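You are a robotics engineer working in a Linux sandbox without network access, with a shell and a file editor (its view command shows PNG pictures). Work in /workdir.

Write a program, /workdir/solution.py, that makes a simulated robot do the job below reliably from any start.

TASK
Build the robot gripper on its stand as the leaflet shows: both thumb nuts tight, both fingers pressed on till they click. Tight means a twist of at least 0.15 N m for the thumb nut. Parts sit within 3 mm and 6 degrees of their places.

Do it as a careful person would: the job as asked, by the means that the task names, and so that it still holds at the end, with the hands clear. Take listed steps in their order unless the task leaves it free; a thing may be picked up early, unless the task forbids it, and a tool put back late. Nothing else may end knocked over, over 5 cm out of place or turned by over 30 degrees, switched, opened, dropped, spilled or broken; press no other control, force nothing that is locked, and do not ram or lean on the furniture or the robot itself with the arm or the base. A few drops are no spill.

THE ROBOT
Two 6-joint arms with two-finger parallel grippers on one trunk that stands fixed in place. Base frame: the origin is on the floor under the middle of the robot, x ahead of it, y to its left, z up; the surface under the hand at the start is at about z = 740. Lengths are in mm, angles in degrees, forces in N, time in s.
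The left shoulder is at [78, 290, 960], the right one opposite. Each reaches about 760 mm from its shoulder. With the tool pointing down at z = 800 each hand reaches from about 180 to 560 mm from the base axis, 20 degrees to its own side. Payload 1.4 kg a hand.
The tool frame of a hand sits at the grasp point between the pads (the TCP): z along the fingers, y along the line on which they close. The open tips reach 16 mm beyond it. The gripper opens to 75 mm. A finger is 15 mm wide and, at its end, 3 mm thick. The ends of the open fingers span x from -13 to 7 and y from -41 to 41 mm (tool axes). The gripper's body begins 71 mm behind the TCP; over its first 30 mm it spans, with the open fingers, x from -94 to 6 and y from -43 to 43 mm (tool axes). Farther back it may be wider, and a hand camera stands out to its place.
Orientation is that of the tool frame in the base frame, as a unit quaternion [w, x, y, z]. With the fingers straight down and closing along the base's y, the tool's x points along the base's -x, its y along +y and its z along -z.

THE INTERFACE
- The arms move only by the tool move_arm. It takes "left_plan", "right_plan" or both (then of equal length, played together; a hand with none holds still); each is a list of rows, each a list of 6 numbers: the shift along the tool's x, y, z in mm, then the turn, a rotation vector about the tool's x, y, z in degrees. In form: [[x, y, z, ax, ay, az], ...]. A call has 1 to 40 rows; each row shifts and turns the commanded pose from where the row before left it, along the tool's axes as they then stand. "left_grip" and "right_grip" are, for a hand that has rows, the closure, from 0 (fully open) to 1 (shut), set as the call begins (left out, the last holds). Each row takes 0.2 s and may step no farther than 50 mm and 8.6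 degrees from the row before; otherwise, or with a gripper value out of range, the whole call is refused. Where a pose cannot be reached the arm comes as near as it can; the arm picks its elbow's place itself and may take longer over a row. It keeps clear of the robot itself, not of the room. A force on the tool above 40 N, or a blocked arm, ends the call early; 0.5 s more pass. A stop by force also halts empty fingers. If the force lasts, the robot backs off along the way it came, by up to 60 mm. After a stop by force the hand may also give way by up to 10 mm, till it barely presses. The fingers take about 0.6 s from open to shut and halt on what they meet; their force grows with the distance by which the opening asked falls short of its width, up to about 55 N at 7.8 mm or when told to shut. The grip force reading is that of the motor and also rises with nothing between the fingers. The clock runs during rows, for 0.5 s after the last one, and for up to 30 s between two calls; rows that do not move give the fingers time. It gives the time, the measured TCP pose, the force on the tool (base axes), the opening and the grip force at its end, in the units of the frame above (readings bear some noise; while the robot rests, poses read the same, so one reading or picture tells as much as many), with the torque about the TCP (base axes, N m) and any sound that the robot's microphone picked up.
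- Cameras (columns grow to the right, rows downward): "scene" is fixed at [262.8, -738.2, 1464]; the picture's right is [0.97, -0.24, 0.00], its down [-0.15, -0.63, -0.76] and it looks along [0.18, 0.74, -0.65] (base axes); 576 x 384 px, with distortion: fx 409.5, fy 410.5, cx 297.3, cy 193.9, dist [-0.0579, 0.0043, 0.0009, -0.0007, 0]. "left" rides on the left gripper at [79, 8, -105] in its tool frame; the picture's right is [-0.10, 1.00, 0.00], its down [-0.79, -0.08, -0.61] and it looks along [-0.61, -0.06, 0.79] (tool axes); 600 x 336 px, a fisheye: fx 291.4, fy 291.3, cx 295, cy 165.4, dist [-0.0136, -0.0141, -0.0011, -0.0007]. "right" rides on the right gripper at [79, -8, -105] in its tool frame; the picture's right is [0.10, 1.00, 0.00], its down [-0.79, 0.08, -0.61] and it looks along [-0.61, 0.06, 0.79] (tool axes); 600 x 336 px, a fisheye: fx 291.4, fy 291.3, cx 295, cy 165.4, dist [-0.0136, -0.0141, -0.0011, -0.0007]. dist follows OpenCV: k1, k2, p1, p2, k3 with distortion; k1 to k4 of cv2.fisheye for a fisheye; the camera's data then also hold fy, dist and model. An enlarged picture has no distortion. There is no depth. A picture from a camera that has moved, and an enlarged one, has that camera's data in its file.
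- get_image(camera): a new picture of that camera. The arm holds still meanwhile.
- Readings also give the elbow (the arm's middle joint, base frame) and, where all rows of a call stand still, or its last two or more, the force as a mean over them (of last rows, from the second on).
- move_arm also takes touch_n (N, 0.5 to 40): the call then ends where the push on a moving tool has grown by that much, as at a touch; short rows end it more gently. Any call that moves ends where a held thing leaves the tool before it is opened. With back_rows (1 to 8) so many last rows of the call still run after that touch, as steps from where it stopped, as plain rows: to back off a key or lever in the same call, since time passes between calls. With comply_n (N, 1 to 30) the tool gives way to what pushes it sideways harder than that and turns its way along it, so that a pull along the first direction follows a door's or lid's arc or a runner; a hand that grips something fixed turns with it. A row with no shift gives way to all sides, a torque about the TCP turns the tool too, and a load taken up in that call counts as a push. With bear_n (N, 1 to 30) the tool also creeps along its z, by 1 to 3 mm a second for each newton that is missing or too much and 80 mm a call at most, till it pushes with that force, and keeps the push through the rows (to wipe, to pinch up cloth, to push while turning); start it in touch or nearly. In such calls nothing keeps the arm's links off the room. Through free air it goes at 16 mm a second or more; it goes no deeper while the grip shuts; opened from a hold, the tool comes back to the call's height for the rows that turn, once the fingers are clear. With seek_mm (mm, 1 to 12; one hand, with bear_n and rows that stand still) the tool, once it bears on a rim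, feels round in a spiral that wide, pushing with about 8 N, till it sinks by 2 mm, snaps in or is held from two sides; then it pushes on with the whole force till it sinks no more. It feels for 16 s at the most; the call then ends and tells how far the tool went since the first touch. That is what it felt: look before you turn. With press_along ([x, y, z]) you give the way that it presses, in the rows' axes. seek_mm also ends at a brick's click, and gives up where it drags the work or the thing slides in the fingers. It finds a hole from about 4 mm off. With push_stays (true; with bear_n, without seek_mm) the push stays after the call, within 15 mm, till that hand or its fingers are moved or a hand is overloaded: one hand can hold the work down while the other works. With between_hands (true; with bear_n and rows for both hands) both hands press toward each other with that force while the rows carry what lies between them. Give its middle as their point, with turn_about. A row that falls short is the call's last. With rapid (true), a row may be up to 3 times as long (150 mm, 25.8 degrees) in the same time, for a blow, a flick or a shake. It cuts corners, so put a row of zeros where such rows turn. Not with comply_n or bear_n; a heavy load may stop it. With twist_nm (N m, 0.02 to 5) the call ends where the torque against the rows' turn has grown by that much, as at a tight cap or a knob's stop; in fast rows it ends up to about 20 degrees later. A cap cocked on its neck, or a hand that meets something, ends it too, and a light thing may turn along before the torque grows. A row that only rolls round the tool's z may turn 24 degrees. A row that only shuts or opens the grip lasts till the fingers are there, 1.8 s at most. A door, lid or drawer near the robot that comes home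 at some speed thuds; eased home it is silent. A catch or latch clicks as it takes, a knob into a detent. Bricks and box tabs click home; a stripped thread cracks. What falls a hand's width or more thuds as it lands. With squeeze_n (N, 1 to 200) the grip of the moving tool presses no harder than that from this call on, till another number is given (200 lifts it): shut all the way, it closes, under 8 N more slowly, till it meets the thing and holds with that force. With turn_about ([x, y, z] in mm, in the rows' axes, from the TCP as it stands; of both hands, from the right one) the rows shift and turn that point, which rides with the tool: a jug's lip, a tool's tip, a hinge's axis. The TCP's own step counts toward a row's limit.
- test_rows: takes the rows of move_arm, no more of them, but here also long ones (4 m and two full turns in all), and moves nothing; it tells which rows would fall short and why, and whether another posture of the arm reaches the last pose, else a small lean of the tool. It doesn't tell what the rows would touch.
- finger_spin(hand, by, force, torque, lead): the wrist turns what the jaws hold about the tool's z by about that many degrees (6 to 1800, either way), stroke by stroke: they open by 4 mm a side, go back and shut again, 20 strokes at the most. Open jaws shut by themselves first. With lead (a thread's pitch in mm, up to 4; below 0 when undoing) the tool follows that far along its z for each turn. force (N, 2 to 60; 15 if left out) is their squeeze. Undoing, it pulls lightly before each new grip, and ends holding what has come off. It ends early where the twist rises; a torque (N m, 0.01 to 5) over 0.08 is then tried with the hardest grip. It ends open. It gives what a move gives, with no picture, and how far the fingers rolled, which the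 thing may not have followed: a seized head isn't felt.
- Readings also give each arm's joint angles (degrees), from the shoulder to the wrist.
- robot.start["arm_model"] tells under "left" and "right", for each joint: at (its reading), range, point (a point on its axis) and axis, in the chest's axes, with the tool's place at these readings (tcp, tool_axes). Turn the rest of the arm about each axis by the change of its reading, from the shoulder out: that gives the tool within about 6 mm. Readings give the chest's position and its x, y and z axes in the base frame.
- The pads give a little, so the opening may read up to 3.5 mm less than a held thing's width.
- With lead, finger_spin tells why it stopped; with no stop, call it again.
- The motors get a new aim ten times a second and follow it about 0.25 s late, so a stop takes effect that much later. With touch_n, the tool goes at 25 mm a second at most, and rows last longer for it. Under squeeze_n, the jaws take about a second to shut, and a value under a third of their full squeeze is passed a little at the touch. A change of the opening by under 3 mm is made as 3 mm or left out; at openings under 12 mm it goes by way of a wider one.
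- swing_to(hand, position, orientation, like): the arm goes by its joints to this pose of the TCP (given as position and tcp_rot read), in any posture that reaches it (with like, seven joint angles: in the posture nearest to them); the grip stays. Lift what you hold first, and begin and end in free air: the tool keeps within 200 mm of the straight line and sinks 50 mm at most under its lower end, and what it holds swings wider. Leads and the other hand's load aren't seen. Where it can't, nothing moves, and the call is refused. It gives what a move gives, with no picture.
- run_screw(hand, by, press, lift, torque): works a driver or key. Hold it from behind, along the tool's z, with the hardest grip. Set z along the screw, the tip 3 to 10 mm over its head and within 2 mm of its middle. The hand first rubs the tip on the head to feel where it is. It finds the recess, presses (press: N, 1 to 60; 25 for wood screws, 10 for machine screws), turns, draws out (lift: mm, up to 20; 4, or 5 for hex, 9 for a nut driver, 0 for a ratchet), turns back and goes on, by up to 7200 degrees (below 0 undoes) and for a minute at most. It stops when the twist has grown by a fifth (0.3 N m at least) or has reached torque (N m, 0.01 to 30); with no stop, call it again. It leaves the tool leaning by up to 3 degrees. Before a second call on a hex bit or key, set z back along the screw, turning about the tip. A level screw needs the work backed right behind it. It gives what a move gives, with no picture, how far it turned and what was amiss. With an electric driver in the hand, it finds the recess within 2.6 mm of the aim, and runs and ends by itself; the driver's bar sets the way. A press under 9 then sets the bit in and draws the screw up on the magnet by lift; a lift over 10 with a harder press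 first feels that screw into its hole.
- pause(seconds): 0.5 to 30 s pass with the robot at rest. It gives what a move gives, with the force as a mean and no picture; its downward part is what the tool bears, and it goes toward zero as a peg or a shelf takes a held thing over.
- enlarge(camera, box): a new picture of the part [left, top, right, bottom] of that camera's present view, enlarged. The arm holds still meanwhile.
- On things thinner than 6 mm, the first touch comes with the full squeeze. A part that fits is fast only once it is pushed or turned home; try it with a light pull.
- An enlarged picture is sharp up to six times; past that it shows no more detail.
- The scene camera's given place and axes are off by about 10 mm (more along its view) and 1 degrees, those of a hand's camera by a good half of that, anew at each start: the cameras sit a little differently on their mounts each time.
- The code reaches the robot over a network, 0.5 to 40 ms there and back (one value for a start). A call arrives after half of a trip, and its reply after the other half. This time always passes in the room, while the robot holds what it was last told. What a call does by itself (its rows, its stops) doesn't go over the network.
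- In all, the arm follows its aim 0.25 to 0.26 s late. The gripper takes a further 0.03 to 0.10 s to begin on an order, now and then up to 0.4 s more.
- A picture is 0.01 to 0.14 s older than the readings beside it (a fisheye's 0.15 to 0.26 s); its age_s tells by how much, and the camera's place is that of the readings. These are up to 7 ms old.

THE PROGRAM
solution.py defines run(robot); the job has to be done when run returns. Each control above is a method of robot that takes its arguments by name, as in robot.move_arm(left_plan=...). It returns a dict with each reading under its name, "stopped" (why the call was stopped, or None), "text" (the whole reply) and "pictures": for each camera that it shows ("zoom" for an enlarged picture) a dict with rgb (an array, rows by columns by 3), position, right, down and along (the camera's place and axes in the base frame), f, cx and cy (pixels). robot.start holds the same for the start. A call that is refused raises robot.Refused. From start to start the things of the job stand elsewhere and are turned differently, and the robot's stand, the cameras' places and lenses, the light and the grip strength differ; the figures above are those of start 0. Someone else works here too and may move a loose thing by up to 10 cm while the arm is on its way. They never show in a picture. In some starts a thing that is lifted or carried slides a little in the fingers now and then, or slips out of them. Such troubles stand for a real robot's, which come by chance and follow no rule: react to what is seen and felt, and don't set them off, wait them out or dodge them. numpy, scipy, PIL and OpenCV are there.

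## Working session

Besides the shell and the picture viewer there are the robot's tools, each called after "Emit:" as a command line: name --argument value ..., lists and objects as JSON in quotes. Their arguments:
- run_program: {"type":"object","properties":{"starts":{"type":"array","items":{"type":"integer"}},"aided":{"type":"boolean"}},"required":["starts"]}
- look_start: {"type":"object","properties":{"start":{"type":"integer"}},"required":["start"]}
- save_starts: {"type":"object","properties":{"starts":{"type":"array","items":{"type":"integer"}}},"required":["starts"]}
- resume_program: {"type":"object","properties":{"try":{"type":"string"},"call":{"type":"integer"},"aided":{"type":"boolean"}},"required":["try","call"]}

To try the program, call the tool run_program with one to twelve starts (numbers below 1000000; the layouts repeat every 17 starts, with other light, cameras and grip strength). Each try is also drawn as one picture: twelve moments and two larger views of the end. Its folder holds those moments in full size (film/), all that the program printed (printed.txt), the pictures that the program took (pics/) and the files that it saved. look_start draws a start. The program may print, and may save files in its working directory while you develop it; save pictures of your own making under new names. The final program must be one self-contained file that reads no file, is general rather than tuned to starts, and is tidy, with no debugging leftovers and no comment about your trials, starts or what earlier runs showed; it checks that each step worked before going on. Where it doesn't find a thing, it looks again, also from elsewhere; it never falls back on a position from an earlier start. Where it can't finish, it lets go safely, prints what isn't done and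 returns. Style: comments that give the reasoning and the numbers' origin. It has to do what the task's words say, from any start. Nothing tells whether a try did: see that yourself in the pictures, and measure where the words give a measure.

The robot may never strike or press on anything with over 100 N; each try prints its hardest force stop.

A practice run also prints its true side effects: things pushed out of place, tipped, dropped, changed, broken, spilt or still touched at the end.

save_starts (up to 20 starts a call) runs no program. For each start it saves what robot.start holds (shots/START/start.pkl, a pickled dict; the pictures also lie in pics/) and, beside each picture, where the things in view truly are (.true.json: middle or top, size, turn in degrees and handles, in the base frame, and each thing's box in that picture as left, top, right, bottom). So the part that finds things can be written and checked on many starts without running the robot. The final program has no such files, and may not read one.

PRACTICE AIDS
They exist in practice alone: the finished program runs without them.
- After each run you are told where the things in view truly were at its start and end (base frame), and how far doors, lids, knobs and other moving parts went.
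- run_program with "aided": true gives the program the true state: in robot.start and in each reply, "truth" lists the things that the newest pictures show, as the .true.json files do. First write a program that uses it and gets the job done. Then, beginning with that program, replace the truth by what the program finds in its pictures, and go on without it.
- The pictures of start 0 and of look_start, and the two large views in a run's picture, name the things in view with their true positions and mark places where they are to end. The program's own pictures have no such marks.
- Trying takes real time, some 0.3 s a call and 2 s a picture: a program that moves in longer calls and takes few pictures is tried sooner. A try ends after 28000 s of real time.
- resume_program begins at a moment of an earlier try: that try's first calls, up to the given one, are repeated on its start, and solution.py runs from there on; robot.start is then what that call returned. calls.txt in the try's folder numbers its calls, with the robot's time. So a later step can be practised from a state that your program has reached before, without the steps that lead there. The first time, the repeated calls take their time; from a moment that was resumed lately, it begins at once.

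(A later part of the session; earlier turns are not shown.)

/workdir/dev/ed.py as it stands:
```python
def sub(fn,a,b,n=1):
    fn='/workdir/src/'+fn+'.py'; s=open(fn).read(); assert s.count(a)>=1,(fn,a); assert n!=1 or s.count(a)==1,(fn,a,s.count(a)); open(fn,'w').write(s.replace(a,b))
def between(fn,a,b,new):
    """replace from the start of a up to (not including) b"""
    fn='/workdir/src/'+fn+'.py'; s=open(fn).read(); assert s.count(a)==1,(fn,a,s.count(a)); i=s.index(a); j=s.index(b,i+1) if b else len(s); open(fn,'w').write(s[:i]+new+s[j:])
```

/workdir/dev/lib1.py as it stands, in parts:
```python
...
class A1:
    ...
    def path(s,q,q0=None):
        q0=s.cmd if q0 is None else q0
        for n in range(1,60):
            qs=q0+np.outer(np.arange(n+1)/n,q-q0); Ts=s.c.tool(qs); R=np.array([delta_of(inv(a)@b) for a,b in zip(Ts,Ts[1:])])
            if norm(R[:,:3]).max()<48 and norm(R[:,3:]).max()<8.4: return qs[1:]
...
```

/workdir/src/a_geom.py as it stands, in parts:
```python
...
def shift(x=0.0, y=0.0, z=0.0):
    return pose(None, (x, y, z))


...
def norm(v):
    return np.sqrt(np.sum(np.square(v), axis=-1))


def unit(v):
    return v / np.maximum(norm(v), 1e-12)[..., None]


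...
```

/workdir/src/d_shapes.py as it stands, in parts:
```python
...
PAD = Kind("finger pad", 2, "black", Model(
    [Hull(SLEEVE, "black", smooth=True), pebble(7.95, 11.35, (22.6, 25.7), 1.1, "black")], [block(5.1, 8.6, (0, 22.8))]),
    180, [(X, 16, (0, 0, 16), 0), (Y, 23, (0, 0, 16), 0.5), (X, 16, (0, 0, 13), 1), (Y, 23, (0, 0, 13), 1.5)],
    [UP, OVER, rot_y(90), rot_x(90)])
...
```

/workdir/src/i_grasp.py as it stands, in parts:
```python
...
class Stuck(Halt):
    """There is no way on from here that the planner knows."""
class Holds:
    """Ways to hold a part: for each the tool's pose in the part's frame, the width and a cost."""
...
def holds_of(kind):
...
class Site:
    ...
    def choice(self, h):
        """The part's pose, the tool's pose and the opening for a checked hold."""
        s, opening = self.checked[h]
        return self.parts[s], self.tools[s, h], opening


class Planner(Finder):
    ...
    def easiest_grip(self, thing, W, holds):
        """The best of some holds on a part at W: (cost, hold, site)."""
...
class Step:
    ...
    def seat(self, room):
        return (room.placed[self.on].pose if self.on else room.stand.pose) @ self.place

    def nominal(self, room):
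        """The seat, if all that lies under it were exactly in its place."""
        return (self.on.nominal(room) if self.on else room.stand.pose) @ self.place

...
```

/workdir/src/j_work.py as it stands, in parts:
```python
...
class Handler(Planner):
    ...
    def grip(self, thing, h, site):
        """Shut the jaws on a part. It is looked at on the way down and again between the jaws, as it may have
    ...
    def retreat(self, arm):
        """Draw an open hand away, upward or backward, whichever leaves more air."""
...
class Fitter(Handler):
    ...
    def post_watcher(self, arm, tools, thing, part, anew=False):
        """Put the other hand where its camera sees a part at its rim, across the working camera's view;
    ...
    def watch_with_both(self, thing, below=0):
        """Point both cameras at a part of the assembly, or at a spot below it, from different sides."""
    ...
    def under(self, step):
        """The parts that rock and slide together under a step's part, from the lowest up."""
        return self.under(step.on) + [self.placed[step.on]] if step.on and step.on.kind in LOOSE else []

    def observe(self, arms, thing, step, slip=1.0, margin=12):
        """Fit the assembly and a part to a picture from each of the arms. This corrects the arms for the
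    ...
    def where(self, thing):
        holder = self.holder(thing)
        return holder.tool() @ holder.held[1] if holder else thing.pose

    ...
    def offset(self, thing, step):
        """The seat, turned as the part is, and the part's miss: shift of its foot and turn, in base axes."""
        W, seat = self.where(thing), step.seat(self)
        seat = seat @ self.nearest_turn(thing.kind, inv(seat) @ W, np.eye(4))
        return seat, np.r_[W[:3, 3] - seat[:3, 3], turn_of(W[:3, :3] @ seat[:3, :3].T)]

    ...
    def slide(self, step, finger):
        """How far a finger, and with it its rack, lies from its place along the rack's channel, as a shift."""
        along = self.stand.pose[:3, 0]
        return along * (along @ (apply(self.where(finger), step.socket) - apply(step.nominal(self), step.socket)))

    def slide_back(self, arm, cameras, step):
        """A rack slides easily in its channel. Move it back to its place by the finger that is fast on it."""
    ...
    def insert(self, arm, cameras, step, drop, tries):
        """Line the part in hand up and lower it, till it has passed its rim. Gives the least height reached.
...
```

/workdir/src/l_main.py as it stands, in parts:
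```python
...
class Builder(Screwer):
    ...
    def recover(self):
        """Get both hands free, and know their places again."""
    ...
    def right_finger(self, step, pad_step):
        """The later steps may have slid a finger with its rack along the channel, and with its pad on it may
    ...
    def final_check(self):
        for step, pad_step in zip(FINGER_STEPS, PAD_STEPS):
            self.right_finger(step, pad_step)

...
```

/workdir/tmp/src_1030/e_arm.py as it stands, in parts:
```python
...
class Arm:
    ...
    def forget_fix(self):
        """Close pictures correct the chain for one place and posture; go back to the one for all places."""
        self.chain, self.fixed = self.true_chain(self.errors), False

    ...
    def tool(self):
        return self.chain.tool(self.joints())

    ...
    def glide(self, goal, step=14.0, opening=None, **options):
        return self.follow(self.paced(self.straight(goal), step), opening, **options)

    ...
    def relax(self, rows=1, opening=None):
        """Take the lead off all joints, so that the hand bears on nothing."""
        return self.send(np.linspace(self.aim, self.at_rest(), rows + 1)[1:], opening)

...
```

```bash
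cd /workdir/dev; cat > /tmp/e1.py <<'E'
from ed import *
between('l_main','    def right_finger(self, step, pad_step):','    def final_check(self):','''    def right_finger(self, step, pad_step):
        """The later steps may have slid a finger with its rack along the channel. With its pad on, it may also
        stay tipped inward by the 4 degrees that the rack's play allows, which is 5 mm at the pad."""
        pad = self.placed[pad_step]
        for beyond in (0.3, 0.3, 1.0, -0.4, 1.0, None):
            try:
                self.recover()
                self.observe(self.watch_with_both(pad, 15), pad, pad_step, 0.7, 25)
                slid, tipped, _ = (inv(pad_step.nominal(self)) @ pad_step.seat(self))[:3, 3]
                LOG('FINAL', slid, tipped, self.offset(pad, pad_step)[1], self.offset(self.placed[step], step)[1])  # dev
                if beyond is None or (abs(slid) < 1.7 and abs(tipped) < 2.2):
                    break
                self.guide_back(step, pad_step, beyond * np.sign(tipped) * (abs(tipped) > 2))
            except (Halt, self.robot.Refused) as halt:
                LOG('HALT', halt)  # dev
                self.things += [pad] * (pad not in self.things)
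        if norm(self.slide(step, self.placed[step])) > 3:
            self.done.remove(step.on)

    def guide_back(self, step, pad_step, beyond):
        """Shut the jaws on a pad where it would be if its finger stood upright, or a little beyond that,
        which tips the finger back onto the rack's flat. Then slide all three to their place."""
        pad, slid = self.placed[pad_step], shift(*self.slide(step, self.placed[step]))
        for lower in (step.on, step):
            self.placed[lower].pose = slid @ lower.nominal(self)
        across = Holds([hold for hold in holds_of(PAD).found if abs(hold[0][1, 1]) > 0.9])
        _, h, site = self.easiest_grip(pad, pad_step.seat(self) @ shift(0, -beyond, 0), across)
        if not site:
            raise Stuck("no hand gets at the finger pad")
        arm, (_, tool, opening) = site.arm, site.choice(h)
        sliding = norm(slid[:3, 3]) > 1.2
        watcher = self.post_watcher(arm, [tool, tool @ shift(0, 0, -STANDOFF)], pad, pad.pose) if sliding else []
        arm.forget_fix()
        self.grip(pad, h, site)
        try:
            if sliding:
                self.observe([arm] + watcher, pad, pad_step)
                self.slide_back(arm, [arm] + watcher, pad_step)
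        finally:
            arm.held, pad.pose = None, pad_step.seat(self)
            arm.relax(3, opening)
        self.retreat(arm)

''')
between('j_work','    def slide_back(self, arm, cameras, step):','    def insert(self, arm, cameras, step, drop, tries):','''    def slide_back(self, arm, cameras, step):
        """A rack slides easily in its channel. Move it back to its place by the finger or the pad in hand."""
        thing = arm.held[0]
        for _ in range(4):
            miss = self.slide(step, thing) if step.click else self.slide(step.on, self.placed[step.on])
            LOG('  rack off by', miss)  # dev
            if norm(miss) < 1.0:
                break
            before = self.where(thing)
            arm.glide(shift(*-miss) @ arm.tool(), 3, free=False)
            arm.relax()
            for lower in self.under(step):
                lower.pose = shift(*unit(miss) * (unit(miss) @ (self.where(thing) - before)[:3, 3])) @ lower.pose
            self.observe(cameras, thing, step)

''')
E
python /tmp/e1.py; cat ed.py; cd ..; cat src/e_arm.py
```

```text
def sub(fn,a,b,n=1):
    fn='/workdir/src/'+fn+'.py'; s=open(fn).read(); assert s.count(a)>=1,(fn,a); assert n!=1 or s.count(a)==1,(fn,a,s.count(a)); open(fn,'w').write(s.replace(a,b))
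def between(fn,a,b,new):
    """replace from the start of a up to (not including) b"""
    fn='/workdir/src/'+fn+'.py'; s=open(fn).read(); assert s.count(a)==1,(fn,a,s.count(a)); i=s.index(a); j=s.index(b,i+1) if b else len(s); open(fn,'w').write(s[:i]+new+s[j:])
from d_shapes import *


# ----------------------------------------------------------------------------------------------
# One arm: its readings, its errors, and moves that allow for the friction in its joints.
# ----------------------------------------------------------------------------------------------

# A joint follows only once its aim leads it by a dead band. Degrees, from slow moves both ways all
# over the workspace: a fixed part, and a part for each 300 mm of the hand's lever about the joint.
BAND = np.array([0.37, 0.05, 0.30, 0.60, 0.70, 0.58])
BAND_PER_LOAD = np.array([0.0, 0.92, 0.50, 0.90, 0.30, 0.0])
SAG = np.array([0.0, -0.08, -0.18, 0.0, 0.0, 0.0])  # where the middle of the band lies, for each 300 mm
STIFFNESS = np.radians([80.0, 80.0, 80.0, 10.0, 10.0, 10.0]) * 1000  # N mm for each degree of lead

# What sets the true pose apart from the read one, with usual values and their spread: the joints'
# zeros (6), their sag under the hand's weight (6), their play (6), the camera's seat on the hand (6),
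# and the shift (3) and tilt (2) of the arm's foot.
USUAL_ERRORS = np.r_[0, 0, -0.5, 0, 0, 0, 0, 0.42, 0.49, 1.13, 1.84, 0, -0.19, -0.05, -0.02, -0.05, -0.12, -0.12,
                     np.zeros(6), 2.77, -0.43, -2.37, 0, -0.86]
ERROR_SPREAD = np.r_[0.45, 0.2, 0.25, 2.7, 1.5, 2.2, 0.01, 0.1, 0.15, 0.2, 0.4, 0.01, np.full(6, 0.03),
                     4, 4, 9, 0.45, 0.45, 0.45, 1.3, 1.3, 1.3, 0.22, 0.22]

# The robot stops a hand that comes near its own body. These balls on the hand (x, y, z, radius) and
# this corner of the shoulder beam (x, lowest z, highest z) match what test_rows tells, to about 12 mm.
GUARD_BALLS = np.array([(-22, 32, -46, 34), (-22, -32, -46, 34), (-73, 0, -149, 46), (79, 0, -125, 15), (0, 0, 0, 6)], float)
GUARD_BEAM = 171, 800, 864
UPPER_ARM_RADIUS = 54


class Halt(Exception):
    """A step can't go on as planned."""


class Arm:
    def __init__(self, robot, side):
        self.robot, self.side = robot, side
        self.told = Chain(robot.start["arm_model"][side], np.array(robot.start["chest position"], float))
        # The readings are best for a hand that hangs 330 mm before its shoulder, whatever the zeros are.
        hanging = pose(rot_y(180), self.told.foot * [1, 1, 0] + [330, 0, 900])
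        self.drift = self.told.jacobian(self.told.joints(hanging))[:3]
        self.errors = USUAL_ERRORS.copy()
        self.forget_fix()
        self.lens = robot.start["pictures"][side]
        self.trim = np.zeros((2, 6))  # what the dead bands lately came to beyond BAND, backward and forward
        self.kick = np.tile([0.12, 0, 0, -0.1, -0.05, 0], (2, 1))  # the same for short pulses
        self.opening = OPEN  # as ordered
        self.greys = []  # the middling colour of each wide picture, which is the table's
        self.held, self.span = None, 0.0  # (thing, its pose in the tool frame), and its width there
        self.lost_aim = True  # the commanded pose is known only roughly until the next swing_to
        self.snapped = False  # whether the microphone has caught a snap
        self.take(robot.start)
        self.aim = self.read.copy()
        self.told_mount = inv(self.told.tool(self.read)) @ camera_pose(self.lens)

    def take(self, reply):
        """Merge the joint readings (good to 0.04 degrees) with the pose reading (0.15 mm, 0.05 degrees)."""
        q = np.array(reply[self.side + "_joint angles"], float)[JOINTS]
        told = pose(Rotation.from_quat(np.roll(reply[self.side + "_tcp_rot"], -1)).as_matrix(),
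                    reply[self.side + "_position"])
        T, weight = self.told.tool(q), np.repeat([0.04 / 0.15, 0.04 / 0.05], 3)
        J = self.told.jacobian(q) * weight[:, None]
        miss = np.r_[told[:3, 3] - T[:3, 3], turn_of(told[:3, :3] @ T[:3, :3].T)] * weight
        self.read = q + np.linalg.solve(J.T @ J + np.eye(6), J.T @ miss)
        self.width = float(reply[self.side + "_width"])
        self.force = np.array(reply[self.side + "_contact_force"], float)
        self.moment = np.array(reply[self.side + "_moment"], float)
        self.reply = reply
        self.snapped = self.snapped or "snap" in reply.get("text", "")

    # The true pose ---------------------------------------------------------------------------

    def true_chain(self, errors):
        return self.told.as_built(errors[24:27] - self.drift @ errors[:6], errors[27:])

    def forget_fix(self):
        """Close pictures correct the chain for one place and posture; go back to the one for all places."""
        self.chain, self.fixed = self.true_chain(self.errors), False

    def loads(self, q):
        """The lever of the hand's weight about each joint, in units of 300 mm."""
        places, turns = self.told.links(q)
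        weight = places[3] + 55 * turns[3][..., 2]
        levers = [np.sum((weight - p) * turns[0][..., 0], -1) for p in places[:3]]
        nod = -self.chain.sign * np.cross(turns[1][..., 0], weight - places[3])[..., 2]
        return np.stack([0 * nod] + levers + [nod, 0 * nod], -1) / 300

    def band(self, q):
        return BAND + BAND_PER_LOAD * np.abs(self.loads(q))

    def lift(self, q):
        """The lead that bears the part in hand, which the robot's own controller knows nothing of."""
        weight = self.held[0].kind.mass * 9.81 if self.held else 0.0
        return np.degrees(self.told.jacobian(q)[2]) * weight / STIFFNESS

    def at_rest(self):
        """The aims that lie in the middle of the dead bands."""
        return self.read + SAG * self.loads(self.read) + self.lift(self.read)

    def slack(self):
        """Where each joint stands in its play, from -1 to 1."""
        return np.clip((self.aim - self.read) / (0.7 * self.band(self.read)), -1, 1)

    def bias(self, q, slack, errors=None):
        errors = self.errors if errors is None else errors
        return errors[:6] + errors[6:12] * self.loads(q) + errors[12:18] * slack

    def joints(self):
        return self.read + self.bias(self.read, self.slack())

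    def tool(self):
        return self.chain.tool(self.joints())

    def mount(self, errors=None):
        return self.told_mount @ delta((self.errors if errors is None else errors)[18:24])

    def camera(self):
        return self.tool() @ self.mount()

    def margin(self, q):
        """Degrees from true joint angles to the limits, which hold for the read ones; 3 mm to the
        robot's guard count as a degree."""
        read = q - self.errors[:6]
        (shoulder, elbow, _, wrist), turns = self.told.links(np.nan_to_num(read))
        balls = wrist[..., None, :] + (self.told.hand + GUARD_BALLS[:, :3]) @ np.swapaxes(turns[3], -1, -2)
        front, low, high = GUARD_BEAM
        beam = np.hypot(np.maximum(balls[..., 0] - front, 0), np.maximum(np.abs(balls[..., 2] - (low + high) / 2) - (high - low) / 2, 0))
        to, along = balls - shoulder[..., None, :], unit(elbow - shoulder)[..., None, :]
        upper = norm(to - np.maximum((to * along).sum(-1), -60)[..., None] * along) - UPPER_ARM_RADIUS
        return np.minimum(self.chain.margin(read), ((np.minimum(beam, upper) - GUARD_BALLS[:, 3]).min(-1) - 8) / 3)

    # Moves -----------------------------------------------------------------------------------

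    def send(self, aims, opening=None, **options):
        """Play commanded joint angles, a row for each; steps that are too long for a row are split.
        Tells whether the call ran to its end."""
        rows, before, longest = [], self.aim, 3 if options.get("rapid") else 1
        was = self.aim, self.read  # dev
        for aim in aims:
            for count in range(1, 60):
                tools = self.told.tool(np.linspace(before, aim, count + 1))
                steps = np.array([delta_of(inv(a) @ b) for a, b in zip(tools, tools[1:])])
                if norm(steps[:, :3]).max() < 49 * longest and norm(steps[:, 3:]).max() < 8.5 * longest:
                    break
            rows += steps.tolist()
            before = aim
        if opening is not None:
            self.opening = float(np.clip(opening, 0, OPEN))
        for first in range(0, len(rows), 40):
            order = {self.side + "_plan": rows[first:first + 40], self.side + "_grip": 1 - self.opening / OPEN}
            self.take(self.robot.move_arm(**order, **options))
            if self.reply["stopped"] or "out of reach" in self.reply["text"]:
                self.aim, self.lost_aim = self.read.copy(), True
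                return False
        self.aim = np.array(before, float)
        DATA('send', side=self.side, was=was, aims=aims, read=self.read, band=self.band(self.read), loads=self.loads(self.read), held=self.held and self.held[0].kind.name, trim=self.trim, force=self.force)  # dev
        return True

    def lead(self, path):
        """The aims under which the true joints follow a path: each moving joint is led by its dead
        band, and one that has nothing to do keeps its aim. Also gives each joint's last direction."""
        start = self.joints()
        path = np.vstack([start, path])
        moving = np.ptp(path, axis=0) > 0.025
        aims, way, now = [], np.zeros(6), self.aim - start
        for before, q in zip(path, path[1:]):
            way = np.where(moving & (np.abs(q - before) > 0.004), np.sign(q - before), way)
            band = self.band(q) + np.where(way > 0, self.trim[1], self.trim[0])
            aims.append(np.where(way != 0, q - self.bias(q, way) + way * band + self.lift(q), start + now))
        return np.array(aims), way

    def follow(self, path, opening=None, rest=1, free=True, **options):
        """Move along true joint angles, and stand still for rest rows. In free air, what the joints
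        fall short by goes into the dead bands for the next move."""
        aims, way = self.lead(path)
        done = self.send(np.vstack([aims, np.tile(aims[-1], (rest, 1))]), opening, **options)
        DATA('follow', goal=path[-1], got=self.joints(), way=way, free=free, rest=rest, J=self.chain.jacobian(self.joints()))  # dev
        if done and free and rest:
            short = np.clip((path[-1] - self.joints()) * way, -0.5, 0.5)
            self.trim = np.clip(self.trim + 0.35 * short * [way < 0, way > 0], -0.5, 0.5)
        return done

    def paced(self, corners, step=42.0):
        """A joint path through corners, at step mm a row, easing off toward its end."""
        corners = np.vstack([self.joints(), corners])
        fine = np.vstack([np.linspace(a, b, 12, endpoint=False) for a, b in zip(corners, corners[1:])] + [corners[-1]])
        tools = self.chain.tool(fine)
        turned = np.degrees(norm((tools[1:, :3, :3] - tools[:-1, :3, :3]).reshape(-1, 9)) / np.sqrt(2))
        along = np.r_[0, np.cumsum(np.maximum(norm(np.diff(tools[:, :3, 3], axis=0)), 5.6 * turned) + 1e-6)]
        marks, pace = [along[-1]], min(step, 3.0)
        while marks[-1] > 1.3 * pace:
            marks.append(marks[-1] - pace)
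            pace = min(step, 2.4 * pace)
        return np.array([np.interp(marks[::-1], along, angle) for angle in fine.T]).T

    def straight(self, goal, start=None):
        """Joint angles along the straight line to a tool pose, 6 mm apart at most."""
        start = self.tool() if start is None else start
        change = turn_of(goal[:3, :3] @ start[:3, :3].T)
        shares = np.linspace(0, 1, int(max(norm(goal[:3, 3] - start[:3, 3]) / 6, norm(change) / 3)) + 2)[1:]
        path = self.chain.joints(poses(np.array([turn(s * change) for s in shares]) @ start[:3, :3],
                                       start[:3, 3] + np.outer(shares, goal[:3, 3] - start[:3, 3])))
        if self.margin(path).min() < 0.5:
            raise Halt("out of the %s arm's reach" % self.side)
        return path

    def glide(self, goal, step=14.0, opening=None, **options):
        return self.follow(self.paced(self.straight(goal), step), opening, **options)

    def nudge(self, point, miss, tolerance):
        """Make up for a small miss (shift of a point, turn) with as few joints as will do, since each
        adds an error of its own. A joint that is led steadily sticks and then jumps by half a degree, so
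        it gets a pulse instead; afterwards all aims rest in the middle of their dead bands."""
        J, miss = self.chain.jacobian(self.joints(), point) / tolerance[:, None], miss / tolerance
        cost, step = miss @ miss, None
        for mask in range(1, 64):
            used = (mask >> np.arange(6)) % 2 == 1
            tried = np.zeros(6)
            tried[used] = np.linalg.solve(J[:, used].T @ J[:, used] + 0.02 * np.eye(used.sum()), J[:, used].T @ miss)
            left = np.sum((J @ tried - miss) ** 2) + np.sum((J * used * (0.04 + 0.15 * np.abs(tried))) ** 2)
            if left < cost:
                cost, step = left, tried
        if step is None:
            return False
        way, before = np.sign(step), self.joints()
        rest = self.at_rest()
        pulse = rest + way * (self.band(self.read) + np.where(way > 0, self.kick[1], self.kick[0])) + step / 0.75
        self.send([pulse, pulse, rest + step])
        short = np.clip((step - self.joints() + before) * way, -0.3, 0.3)
        self.kick = np.clip(self.kick + 0.8 * short * [way < 0, way > 0], -0.6, 1.0)
        LOG('   nudge', step, self.joints() - before)  # dev
        return True

    def push(self, point, force, rows=4):
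        """Lead the joints so far that the hand pushes with a force (N, base axes) at a point."""
        torque = np.degrees(self.chain.jacobian(self.joints(), point)[:3].T @ force)
        aim = self.read + torque / STIFFNESS + np.tanh(torque / STIFFNESS / 0.3) * self.band(self.read)
        return self.send(np.vstack([np.linspace(self.aim, aim, rows + 1)[1:], aim, aim]))

    def relax(self, rows=1, opening=None):
        """Take the lead off all joints, so that the hand bears on nothing."""
        return self.send(np.linspace(self.aim, self.at_rest(), rows + 1)[1:], opening)

    def wait(self, rows=1, opening=None, **options):
        return self.send(np.tile(self.aim, (rows, 1)), opening, **options)

    def find_aim(self):
        """Rows are steps from the commanded pose, which drifts from the one reckoned here by about 1 mm in
        30 calls, and which a stop leaves unknown. A swing to the very place of the hand fixes it again."""
        aim = self.at_rest()
        T = self.told.tool(aim)
        try:
            self.take(self.robot.swing_to(hand=self.side, position=T[:3, 3].tolist(),
                                          orientation=np.roll(Rotation.from_matrix(T[:3, :3]).as_quat(), 1).tolist(),
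                                          like=np.insert(aim, 2, 0).tolist()))
        except self.robot.Refused:
            return
        if not self.reply["stopped"]:
            self.aim, self.lost_aim = aim, False

    # Pictures --------------------------------------------------------------------------------

    def pixel(self, point):
        """Where a point (camera frame) lies in the plain fisheye picture."""
        angle = np.arctan2(norm(point[..., :2]), point[..., 2])
        bent = angle * (1 + sum(k * angle ** (2 * i + 2) for i, k in enumerate(self.lens["dist"])))
        return self.lens["f"] * bent[..., None] * unit(point[..., :2]) + [self.lens["cx"], self.lens["cy"]]

    def picture(self, centre, radius):
        """An enlarged picture of a ball round centre (base frame), with the state of the arm."""
        seen = apply(inv(self.camera()), centre)
        size = np.array(self.lens["rgb"].shape[1::-1])
        half = np.clip(self.lens["f"] * np.arctan(radius / norm(seen)), 50, size[1] / 2)  # 50: sixfold
        middle = np.clip(self.pixel(seen), half, size - half)
        box = np.r_[middle - half, middle + half].round().astype(int).tolist()
        picture = Picture(self.robot.enlarge(camera=self.side, box=box)["pictures"]["zoom"])
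        picture.arm, picture.read, picture.slack = self, self.read.copy(), self.slack()
        picture.pose, picture.hand = self.camera(), (hand_model(round(self.width, 1)), inv(self.mount()))
        if radius >= 100 or not self.greys:
            self.greys.append(np.median(picture.logs[::4, ::4].reshape(-1, 3), 0))
        picture.grey = np.median(self.greys, 0)
        return pictureTraceback (most recent call last):
  File "/tmp/e1.py", line 1, in <module>
    from ed import *
ModuleNotFoundError: No module named 'ed'
```

```bash
cd /workdir/dev; PYTHONPATH=. python /tmp/e1.py; python - <<'E'
from ed import *
sub('l_main','''        if norm(self.slide(step, self.placed[step])) > 3:
            self.done.remove(step.on)
''','''        if norm((pad_step.seat(self) - pad_step.nominal(self))[:3, 3]) > 3:
            self.done.remove(step)
''')
E
cd ..; cat src/h_find.py
```

```text
from g_look import *


# ----------------------------------------------------------------------------------------------
# Finding the parts: blobs that nothing known accounts for are tried against the kit's shapes.
# ----------------------------------------------------------------------------------------------

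EASEL_MODEL = Model([EASEL])
# Right shapes score about 0.45 to 0.9 and wrong ones up to 0.55: a middling score needs a second view.
LIKELY, SURE = 0.36, 0.62


def disc(radius):
    return cv2.getStructuringElement(cv2.MORPH_ELLIPSE, (2 * int(radius) + 1,) * 2)


def silhouette(picture, solids, grow=0):
    """The pixels that (model, pose in the camera) pairs cover, grown by so many pixels."""
    mask = np.zeros(picture.rgb.shape[:2], np.uint8)
    for model, T in solids:
        for piece in model.pieces:
            seen = apply(T, piece.corners)
            if seen[:, 2].max() > 20:
                seen[:, 2] = np.maximum(seen[:, 2], 20)
                cv2.fillConvexPoly(mask, cv2.convexHull(picture.pixels(seen).round().astype(np.int32)), 1)
    return cv2.dilate(mask, disc(grow)) > 0


def settle(picture, model, W, hiders, spread, reaches=(9, 5, 3)):
    """Fit a model that stands near W (base frame); spread is about its middle, in base axes."""
    middle, back = apply(W, model.middle), inv(picture.pose)
    moved = lambda v: about(middle, v) @ W
    result = fit([(picture, model, hiders)], lambda v: [back @ moved(v)], spread, reaches=reaches)
    return moved(result.values), result


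def likeness(picture, model, T, hiders):
    """The share of a model's visible pixels that have the tint they should, and the share that is visible."""
    corners = picture.pixels(apply(T, model.corners))
    pixels = np.stack(np.meshgrid(*np.linspace(corners.min(0), corners.max(0), 26).T), -1).reshape(-1, 2)
    back = inv(T)
    depth, piece = model.hit(back[:3, 3], picture.rays(pixels) @ back[:3, :3].T)
    pixels, depth, piece = pixels[piece >= 0], depth[piece >= 0], piece[piece >= 0]
    seen = picture.holds(pixels)
    for other, where in hiders:
        back = inv(where)
        seen &= other.hit(back[:3, 3], picture.rays(pixels) @ back[:3, :3].T)[0] > depth
    if not seen.any():
        return 0.0, 0.0
    right = [max(picture.tints[model.pieces[k].tint][v, u], 0.7 * picture.tints["glare"][v, u])
             for (u, v), k in zip(pixels[seen].astype(int), piece[seen])]
    return float(np.mean(right)), float(seen.mean())


def judge(picture, model, T, hiders, result):
    """For a fitted pose: its evidence, by which it compares with other poses of the same part, and its
    likelihood. A fifth of the edge points meet an edge by chance."""
    tinted = likeness(picture, model, T, hiders)[0]
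    return result.counts[0] * (result.share - 0.2) * tinted, result.share * tinted


class Finder(Sight):
    def __init__(self, robot):
        super().__init__(robot)
        self.easel = None

    def missing(self):
        return [kind for kind in KINDS if sum(t.kind is kind for t in self.things) < kind.count]

    def loose(self, kind):
        return [t for t in self.standing() if t.kind is kind and not t.built]

    def hiders(self, picture, skip=()):
        """All that is known to stand in a picture, the hands' loads included."""
        back = inv(picture.pose)
        solids = [picture.hand] + [(t.model, back @ t.pose) for t in self.standing(skip)]
        solids += [(a.held[0].model, back @ a.tool() @ a.held[1]) for a in self.arms if a.held and a.held[0] not in skip]
        solids += [(hand_model(round(a.width, 1)), back @ a.tool()) for a in self.arms if a is not picture.arm]
        cone = np.arctan(norm(picture.size / 2 + np.abs(picture.centre - picture.size / 2)) / picture.f)
        middles = [(apply(T, model.middle), model.radius) for model, T in solids]
        return [solid for solid, (m, r) in zip(solids, middles)
                if norm(m) < r or np.arccos(m[2] / norm(m)) - np.arcsin(r / norm(m)) < cone]

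    # The leaflet -----------------------------------------------------------------------------

    def set_easel(self, T, spare=0.0):
        """Keep clear of the easel, of spare mm to both its sides, and of the room's wall behind it."""
        wide = EASEL.corners + np.sign(EASEL.corners) * [spare, 0, 0]
        self.walls[1:] = [Hull(apply(T, wide)), Hull(apply(T, block(900, (200, 300), (0, 600)).corners))]

    def find_easel(self, pictures):
        """The card has a white margin; beside it and before it lies the darker table."""
        across, up = np.linspace(-205, 205, 30), np.linspace(8, 110, 8)
        inside = np.vstack([np.c_[across, np.full(30, 2.0), np.full(30, 6.5)]]
                           + [np.c_[np.full(8, x), up / 2, 3 + up * 0.866] for x in (-206, 206)])
        outside = np.vstack([inside[:30] * [1, 0, 0] - [0, 5, 0], inside[30:] * [216 / 206, 1, 1]])
        grid = np.stack(np.meshgrid(np.arange(-120, 121, 5), np.arange(110, 260, 4), np.arange(-9, 9.1, 1.2)), -1).reshape(-1, 3)
        places = self.stand.pose @ poses(spin(2, grid[:, 2]), grid * [1, 1, 0])
        score = np.zeros(len(grid))
        for picture in pictures:
            T = inv(picture.pose) @ places
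            white = np.where(silhouette(picture, self.hiders(picture), 4), 0, picture.tints["white"] - 0.5)
            for points, sign in ((inside, 1), (outside, -1)):
                seen = np.swapaxes(T[:, :3, :3] @ points.T + T[:, :3, 3:], 1, 2)
                score += sign * sample(white.astype(np.float32), picture.pixels(seen)).sum(1)
        if score.max() < 12:
            return False
        self.easel = places[score.argmax()]
        self.set_easel(self.easel, 5)
        return True

    # Loose things ----------------------------------------------------------------------------

    def table_in(self, picture):
        """The pixels that show the table top: the hull of its grey, less the easel."""
        cells = np.stack(np.meshgrid(*(np.arange(0, n, 4) for n in picture.size)), -1)
        u, v, _ = np.moveaxis(apply(inv(self.stand.pose), on_plane(picture, cells, self.table)), -1, 0)
        grey = picture.tints["table"][::4, ::4] & (np.abs(u) < 700) & (v > -330) & (v < 420)
        grey = cv2.erode(grey.astype(np.uint8), disc(2))
        mask = np.zeros(picture.rgb.shape[:2], np.uint8)
        if grey.any():
            hand = silhouette(picture, [picture.hand])[::4, ::4] & (cv2.dilate(grey, disc(40)) > 0)
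            cv2.fillConvexPoly(mask, cv2.convexHull(cells[(grey > 0) | hand].astype(np.int32)), 1)
        if self.easel is not None:
            mask[silhouette(picture, [(EASEL_MODEL, inv(picture.pose) @ self.easel)], 8)] = 0
        return cv2.erode(mask, disc(4)) > 0

    def blobs(self, picture, key, area):
        """Patches of a key tint, or of edges, that no known thing covers: (mask, middle) each, big ones first."""
        scale = picture.f / norm(on_plane(picture, picture.centre, self.table) - picture.pose[:3, 3])  # pixels a mm
        if key == "grey":
            dx, dy = picture.slopes
            mask = cv2.blur((dx * dx + dy * dy).sum(-1), (3, 3)) > 4.5 ** 2
        else:
            mask = cv2.morphologyEx(picture.tints[key].astype(np.uint8), cv2.MORPH_OPEN, disc(2)) > 0
        mask &= area & ~silhouette(picture, self.hiders(picture), 3.5 * scale)
        mask = cv2.morphologyEx(mask.astype(np.uint8), cv2.MORPH_CLOSE, disc(4 * scale))
        count, labels, boxes, _ = cv2.connectedComponentsWithStats(mask)
        return [(labels == k, boxes[k, :2] + boxes[k, 2:4] / 2, boxes[k, 2:4]) for k in 1 + np.argsort(-boxes[1:, 4])
                if boxes[k, 4] > 90 * scale ** 2 and boxes[k, 2:4].min() > 7 * scale]

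    def lay(self, picture, model, W, pixel):
        """A pose over the table's origin, moved along the table until the model's middle lies at a pixel."""
        middle = apply(W, model.middle)
        return shift(*(on_plane(picture, pixel, self.table + middle[2]) - middle)) @ W

    def match(self, picture, blob, kind, rests, hiders):
        """The best (score, likelihood, pose) of a kind for a blob, over its rests and headings."""
        mask, middle, size = blob
        model, back = kind.model, inv(picture.pose)
        radius = picture.f * model.radius / norm(on_plane(picture, middle, self.table) - picture.pose[:3, 3])
        if size.max() < (1.0 if kind.key == "grey" else 0.6) * radius:
            return 0.0, 0.0, None
        reach = min(0.35 * radius + 0.5 * abs(norm(size) - 2 * radius) + 6, 90)
        coarse = 3 if radius < 70 else 5
        slid = []
        for rest in rests:
            period = 360.0 if abs(rest[2, 2]) < 0.99 else kind.pattern if kind.period or kind.pattern < 360 else 1.0
            for angle in np.linspace(0, period, int(np.radians(period) * radius / (2.6 * coarse)) + 1, endpoint=False):
                W = pose(rot_z(angle)) @ rest
                T = back @ self.lay(picture, model, W, middle)
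                change, score = best_shift(picture, [(model, T)], reach, coarse=coarse)
                slid.append((score, rest, self.lay(picture, model, W, picture.pixels(apply(change @ T, model.middle)))))
        best = 0.0, 0.0, None
        for _, rest, W in sorted(slid, key=lambda s: -s[0])[:4]:
            W, result = settle(picture, model, W, hiders, [4, 4, 1.2, 0.6, 0.6, 6])
            tinted, visible = likeness(picture, model, back @ W, hiders)
            covered = (mask & silhouette(picture, [(model, back @ W)], 3 + 0.04 * radius)).sum() / mask.sum()
            likely = result.share * tinted * min(1.0, visible / 0.75) * min(1.0, covered / 0.8)
            if likely * (1 + covered) > best[0]:
                level = pose(rot_z(heading(W @ inv(rest)))) @ rest
                best = likely * (1 + covered), likely, self.lay(picture, model, level, picture.pixels(apply(back @ W, model.middle)))
        return best

    def recheck(self, picture, thing):
        """How well a picture bears out a thing within 6 mm of its known place, and its pose by that
        picture; None if the picture doesn't show that place well."""
        hiders, T = self.hiders(picture, [thing]), inv(picture.pose) @ thing.pose
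        if not picture.holds(picture.pixels(apply(T, thing.model.corners)), 10).all():
            return None
        if likeness(picture, thing.model, T, hiders)[1] < 0.8:
            return None
        middle = apply(T, thing.model.middle)
        change, _ = best_shift(picture, [(thing.model, T)], 6 * picture.f / middle[2], hiders)
        slid = on_plane(picture, picture.pixels(apply(change, middle)), thing.middle()[2]) - thing.middle()
        W, result = settle(picture, thing.model, shift(*slid) @ thing.pose, hiders, [3, 3, 0.8, 0.4, 0.4, 4])
        return result.share * likeness(picture, thing.model, inv(picture.pose) @ W, hiders)[0], W

    def review(self, picture, wanted, skip=()):
        """Bring the known things up to date with a picture. What was in doubt, or is not where it
        was, has to be found anew. Gives the places of the blobs that are left unexplained. wanted: kinds
        with the ways they may lie, or None for whatever is missing, any way up."""
        doubted = []
        for thing in self.standing(skip):
            if not thing.built and thing.model is not REST and thing is not self.stand:
                seen = self.recheck(picture, thing)
                if seen and (thing.likely < SURE and thing.model not in HOLDER_SET or seen[0] < 0.22):
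                    doubted.append(thing)
                    doubted += [t for t in self.things if t.model is REST and norm(t.middle() - thing.middle()) < 25]
                elif seen and seen[0] > LIKELY and thing.likely < SURE:
                    thing.likely = 1 - (1 - thing.likely) * (1 - seen[0])
        self.things = [t for t in self.things if t not in doubted]
        LOG('review', doubted)  # dev
        if not wanted:
            known = [t.model for t in self.things]
            wanted = [(kind, rests) for kind, rests in ANY_WAY
                      if all(known.count(model) < (member.count if member else 1) for member, model, _ in kind.members)]
        area, left = self.table_in(picture), []
        rim = ~cv2.erode((area & ~silhouette(picture, [picture.hand])).astype(np.uint8), disc(8), borderValue=0).astype(bool)
        for key in ("orange", "brass", "blue", "wood", "black", "green", "grey"):
            for blob in self.blobs(picture, key, area)[:8]:
                hiders = self.hiders(picture)
                if silhouette(picture, hiders)[blob[0]].mean() > 0.5:
                    continue
                found = [self.match(picture, blob, kind, rests, hiders) + (kind,) for kind, rests in wanted if kind.key == key]
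                _, likely, W, kind = max(found, key=lambda f: f[0], default=(0, 0, None, None))
                LOG('  blob', key, on_plane(picture, blob[1], 750)[:2].round(), [(f[3].name, round(f[1], 2)) for f in found if f[1] > 0.2])  # dev
                if likely > LIKELY and abs(W[1, 3]) < 660 and min(w.depth(W[None, :3, 3])[0] for w in self.walls) > 0:
                    # A blob that runs out of view may be a corner of something bigger.
                    self.enter(kind, W, likely * (0.85 if rim[blob[0]].any() else 1), doubted)
                elif not rim[blob[0]].any():
                    left.append(on_plane(picture, blob[1], self.table + 10))
        return left

    def enter(self, kind, W, likely, doubted):
        """Note a find, unless it overlaps something more likely. One too many of a kind puts the others in doubt."""
        for member, model, offset in kind.members:
            new = Thing(member, W @ offset, model, likely)
            for old in doubted:
                if old.model is model and norm(old.middle() - new.middle()) < 12:
                    new.likely = 1 - (1 - likely) * (1 - old.likely)
            clashes = [t for t in self.standing() if norm(t.middle() - new.middle()) < t.model.radius + model.radius
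                       and (t.model is model or not any({t.model, model} <= s for s in (HOLDER_SET, REST_SET)))
                       and least_depth(bulk_of(t.model).depth, model, inv(t.pose) @ new.pose) < -2]
            if all(t.likely < new.likely for t in clashes):
                self.things = [t for t in self.things if t not in clashes]
                alike = [t for t in self.standing() if t.model is model and not t.built]
                if sum(t.model is model for t in self.things) >= (member.count if member else 1):
                    for thing in alike if new.likely >= SURE else ():
                        thing.likely = min(thing.likely, 0.5)
                    new.likely = min(new.likely, 0.6)
                self.things.append(new)

    def scan(self, place, wanted, radius=150, turn_taken=0):
        """Look at a place on the table with the arm that has the easier way there, or on odd turns
        with the other one; gives what review() does."""
        arms = sorted((a for a in self.arms if not a.held), key=lambda a: norm(place - a.chain.foot))
        if turn_taken % 2 and norm(place - arms[-1].chain.foot) < 650:
            arms.reverse()
        distance = (330, 420) if radius > 100 else (220, 340)
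        for arm in arms:
            picture = self.look_at(arm, place, radius, distance, (35, 60) if turn_taken else (45, 80))
            if picture:
                return self.review(picture, wanted)
        return []

    def survey(self, places, wanted, needed=KINDS):
        """Look over places until nothing that is needed is missing, and again at all that is in doubt."""
        places, odd, looks = list(places), [], []
        looked = lambda place: sum(norm(place - p) < 35 for p in looks)
        for _ in range(90):
            lacking = any(kind in needed for kind in self.missing())
            doubts = [t.middle() for t in self.standing() if t.likely < SURE and t.kind and looked(t.middle()) < 3]
            odd = [p for p in odd if looked(p) < 2 and all(norm(t.middle() - p) > 0.8 * t.model.radius for t in self.things)]
            if lacking and places:
                odd += self.scan(places.pop(0), wanted)
            elif doubts or (lacking and odd):
                place = min(doubts or odd, key=lambda p: min(norm(p - a.tool()[:3, 3]) for a in self.arms))
                odd += self.scan(place, wanted, 100, looked(place))
                looks.append(place)
            else:
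                break
        for kind in KINDS:
            alike = sorted((t for t in self.things if t.kind is kind), key=lambda t: -t.likely - t.built)
            self.things = [t for t in self.things if t not in alike[kind.count:]]
        for thing in self.things:
            thing.likely = max(thing.likely, SURE)
        return not any(kind in needed for kind in self.missing())

    def tiles(self, offset=0.0):
        """Places about 190 mm apart that cover the table but for the leaflet, in the order of a sweep by each arm."""
        sweep = [(280, 100), (280, 310), (280, 520), (460, 520), (640, 500), (640, 300), (460, 310), (460, 100), (640, 95)]
        places = [np.array([x + offset, side * (y - offset), self.table]) for side in (1, -1) for x, y in sweep]
        return [p for p in places if self.walls[1].depth(p + [0, 0, 5]) > -20]

    def find_all(self):
        """Find the stand, the arms' errors, the leaflet's easel and the whole kit."""
        self.find_stand()
        self.set_easel(self.stand.pose @ shift(15, 135, 0), 90)  # wherever it may stand
        self.calibrate()
        for attempt in range(3):
            corners = [apply(self.stand.pose, [u, 190, 20]) for u in (-210, 210)]
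            pictures = [self.look_at(arm, p, 170, (340, 450), (30, 55)) for arm, p in zip(self.arms, corners)]
            if self.find_easel([p for p in pictures if p]):
                break
        return self.survey(self.tiles(), LAID_OUT) or self.survey(self.tiles(70), None)
```

```bash
cd /workdir; cat src/k_screw.py; cat dev/build.py; cat dev/head.txt; cat dev/wrap.py; cat src/devlog.py; cat solution.py
```

```text
from j_work import *


# ----------------------------------------------------------------------------------------------
# Running a thumb nut down. Most studs lie beyond the reach of an upright hand, so the hand leans
# and swings round the stud, stroke by stroke.
# ----------------------------------------------------------------------------------------------

NUT_OPENING = 35.0  # leaves 6 mm on each side of the head for the swing back
SWING_STEP = 6.0  # degrees
PITCH = 1.0  # mm a turn
TWIST = 0.3  # N m: the task asks for 0.15, and the joints' friction blurs the reading by about 0.1


class Screwer(Fitter):
    def best_swing(self, thing, seat):
        """The arm, and the tool's poses in the nut's frame, of the longest clockwise swing that is free."""
        tried, best = [], (0.0, None, None)
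        for arm, slant in product(self.arms, range(-45, 46, 5)):
            R = rot_y(180 + slant)
            holds = poses(spin(2, -np.arange(0, 720, SWING_STEP)), (0, 0, 0)) @ pose(R, 14 * Z - R @ PINCH)
            margins = [arm.margin(arm.chain.joints(shift(0, 0, up) @ seat @ holds)) for up in (-6, 0, 25)]
            tried.append((arm, holds, np.min(margins, 0) > 5, 1 - abs(slant) / 150))
        for arm, holds, usable, worth in sorted(tried, key=lambda t: -t[3] * len(longest_run(t[2]))):
            run = longest_run(usable)
            if len(run) * worth <= best[0]:
                break
            tools = shift(0, 0, -6) @ seat @ holds[run]
            run = run[longest_run([self.hand_gap(T, NUT_OPENING, [thing]) > 2.5
                                   and self.link_gap(arm, arm.chain.joints(T)) > 8 for T in tools])]
            best = max(best, (len(run) * worth, arm, holds[run]), key=lambda b: b[0])
        if best[0] < 8:
            raise Stuck("no hand can turn the thumb nut")
        LOG('swing', best[1].side, SWING_STEP * (len(best[2]) - 1), 180 - lean(best[2][0]))  # dev
        return best[1:]

    def stroke(self, arm, tools, hard):
        """Grip at the first of some tool poses, swing through them, and let go. The end of a hard stroke
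        is slow, as the robot feels a twist only then; tells whether that twist came to TWIST."""
        path, tight = arm.chain.joints(tools), False
        quick = path[-8 if hard else -1::-3][::-1]
        arm.follow(np.vstack([np.tile(path[0], (4, 1)), quick]), 0, free=False, rapid=True, squeeze_n=200 if hard else 22)
        if hard and arm.relax():
            arm.follow(path[-7:], rest=0, free=False, twist_nm=TWIST)
            tight = "torque" in (arm.reply["stopped"] or "")
        LOG('  stroke', hard, tight, arm.width, arm.moment[2], arm.read[5])  # dev
        arm.relax(opening=NUT_OPENING)
        if arm.lost_aim:
            arm.find_aim()
        return tight

    def tighten(self, step):
        """Run a nut down with a light grip, watching its height. Then turn it with the hardest grip until
        the robot has twice felt the twist. The jaws slip at about 0.5 N m, which does the thread no harm."""
        thing, seat = self.placed[step], step.seat(self)
        thing.pose = seat @ shift(0, 0, self.offset(thing, step)[1][2])
        arm, holds = self.best_swing(thing, seat)
        cameras = [arm] + self.post_watcher(arm, seat @ holds[::3], thing, thing.pose)
        self.travel(arm, arm.chain.joints(shift(0, 0, 25) @ seat @ holds[0]), NUT_OPENING, rest=0)
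        descent = PITCH * SWING_STEP * (len(holds) - 1) / 360
        felt, expected = 0, np.inf
        for _ in range(9):
            arm.find_aim()
            self.observe(cameras, thing, step, 0.4)
            height = self.offset(thing, step)[1][2] + step.thread
            LOG(' nut at', height, expected)  # dev
            hard = height < 1.0 or height > expected + 0.6 or felt > 0
            for _ in range(int(max(2.2 if hard else min(height - 0.2, 2.2), 1.01 * descent) / descent)):
                thing.pose = seat @ shift(0, 0, max(height, 0) - step.thread)
                self.swing_back(arm, thing.pose @ holds)
                felt = felt + 1 if self.stroke(arm, thing.pose @ holds, hard) else 0
                expected = height = height - descent * (felt == 0)
                if felt >= 2 and height < 2:
                    thing.pose = seat @ shift(0, 0, -step.thread)
                    return self.retreat(arm)
        self.retreat(arm)
        raise Stuck("a thumb nut won't get tight")

    def swing_back(self, arm, tools):
        """Bring the open hand to the first of the poses of a swing, by way of those in between."""
        now = norm((tools[:, :3, :3] - arm.tool()[:3, :3]).reshape(-1, 9)).argmin()
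        if now > 3:
            arm.follow(arm.chain.joints(tools[:now - 2:3][::-1]), free=False, rapid=True)
        else:
            arm.glide(tools[0], 9)


def longest_run(flags):
    """The indices of the longest stretch of true flags."""
    edges = np.flatnonzero(np.diff(np.r_[0, flags, 0])).reshape(-1, 2)
    return np.arange(*max(edges, key=lambda e: e[1] - e[0], default=(0, 0)))
"""concatenate the modules into one file without the dev lines"""
import re,glob,sys
HEAD=open('/workdir/dev/head.txt').read()
out=[]
for fn in sorted(glob.glob('/workdir/src/[a-z]_*.py')):
    lines=[l for l in open(fn).read().split('\n') if not l.rstrip().endswith('# dev') and not re.match(r'(from \S+ import |import )',l)]
    out.append('\n'.join(lines).strip('\n'))
s=HEAD.rstrip('\n')+'\n\n\n'+'\n\n\n'.join(out)+'\n'
s=re.sub(r'\n{4,}','\n\n\n',s)
s=re.sub(r'\n{3}(?= )','\n\n',s)
open(sys.argv[1],'w').write(s)
compile(s,'solution','exec')
print(len(s.split('\n')),'lines; longest',max(map(len,s.split('\n'))))
"""Builds the robot gripper on its stand, in the order of the leaflet.

The hands' cameras do all the measuring: solid models of the kit are fitted to the edges in enlarged
pictures. The stand gives the arms' errors; a planner chooses the grips; both cameras watch each part
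go in; and every step is checked before the next one begins. Lengths are in mm, angles in degrees.
"""
from copy import copy
from functools import cached_property, lru_cache
from itertools import islice, product

import cv2
import numpy as np
from scipy.optimize import least_squares
from scipy.spatial import ConvexHull
from scipy.spatial.transform import Rotation
import sys,time,json,traceback; sys.path[:0]=['/workdir/src','/workdir/dev']
from devlog import *
import ck
class Counted:
    """counts the calls and keeps the robot's time for the log"""
    def __init__(s,r,n=0): s.r=r; s.start=r.start; s.Refused=r.Refused; S.n=n; S.f=open('log.txt','w'); s.truth=r.start.get('truth')
    def __getattr__(s,name):
        f=getattr(s.r,name)
        def g(**k):
            S.n+=1
            out=f(**k); S.t=out.get('t',S.t)
            if out.get('truth'): s.truth=out['truth']
            if out.get('stopped'): LOG('STOP',name,out['stopped'])
            extra=[l for l in out.get('text','').split('\n') if not l.startswith(('t:','left_','right_','chest ','stopped:','left joints allow','right joints allow'))]
            if extra and name!='enlarge': LOG('TEXT',extra)
            return out
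        return g
def checkpoint(c,name):
    ck.dump((S.n,c),'ck_%s.pkl'%name,c.robot); LOG('checkpoint',name,'cpu',time.process_time())
import numpy as np, pickle, os
np.set_printoptions(precision=2,suppress=True,linewidth=200)
class S: f=None; t=0; n=0; k=0
def fmt(x):
    if isinstance(x,(float,np.floating)): return '%.2f'%x
    if isinstance(x,(list,tuple)): return '['+' '.join(fmt(v) for v in x)+']'
    return str(x)
def LOG(*a):
    if S.f: print('%4d %6.1f'%(S.n,S.t),*[fmt(x) for x in a],file=S.f,flush=True)
def KEEP(name,picture,solids):
    """store a picture with its fitted models for later viewing"""
    if not S.f: return
    import cv2, ck
    S.k+=1; os.makedirs('k',exist_ok=True)
    d=dict(jpg=cv2.imencode('.jpg',picture.rgb[...,::-1],[1,95])[1],f=picture.f,centre=picture.centre,pose=picture.pose,grey=picture.grey,width=picture.arm.width,mount=picture.arm.mount(),solids=solids)
    ck.dump(d,'k/%04d_%d_%s.pkl'%(S.n,S.k,name.replace(' ','_')))
def DATA(name,**k):
    if S.f: pickle.dump((name,S.n,S.t,k),open('data.pkl','ab'))
import sys; sys.path[:0]=['/workdir/src','/workdir/dev']
from devrun import run
```

```bash
cd /workdir; echo '{"resume":null,"until":17}' > dev/cfg.json; python dev/build.py tmp/sol.py; python -m pyflakes tmp/sol.py 2>&1 | head; python -c "
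import sys; sys.path[:0]=['src','dev']
import devrun"; df -h /workdir | tail -1; du -sh runs
```

```text
2921 lines; longest 151
python3.13: No module named pyflakes
/dev/vda        252G  6.6G   75G   9% /
5.0G	runs
```

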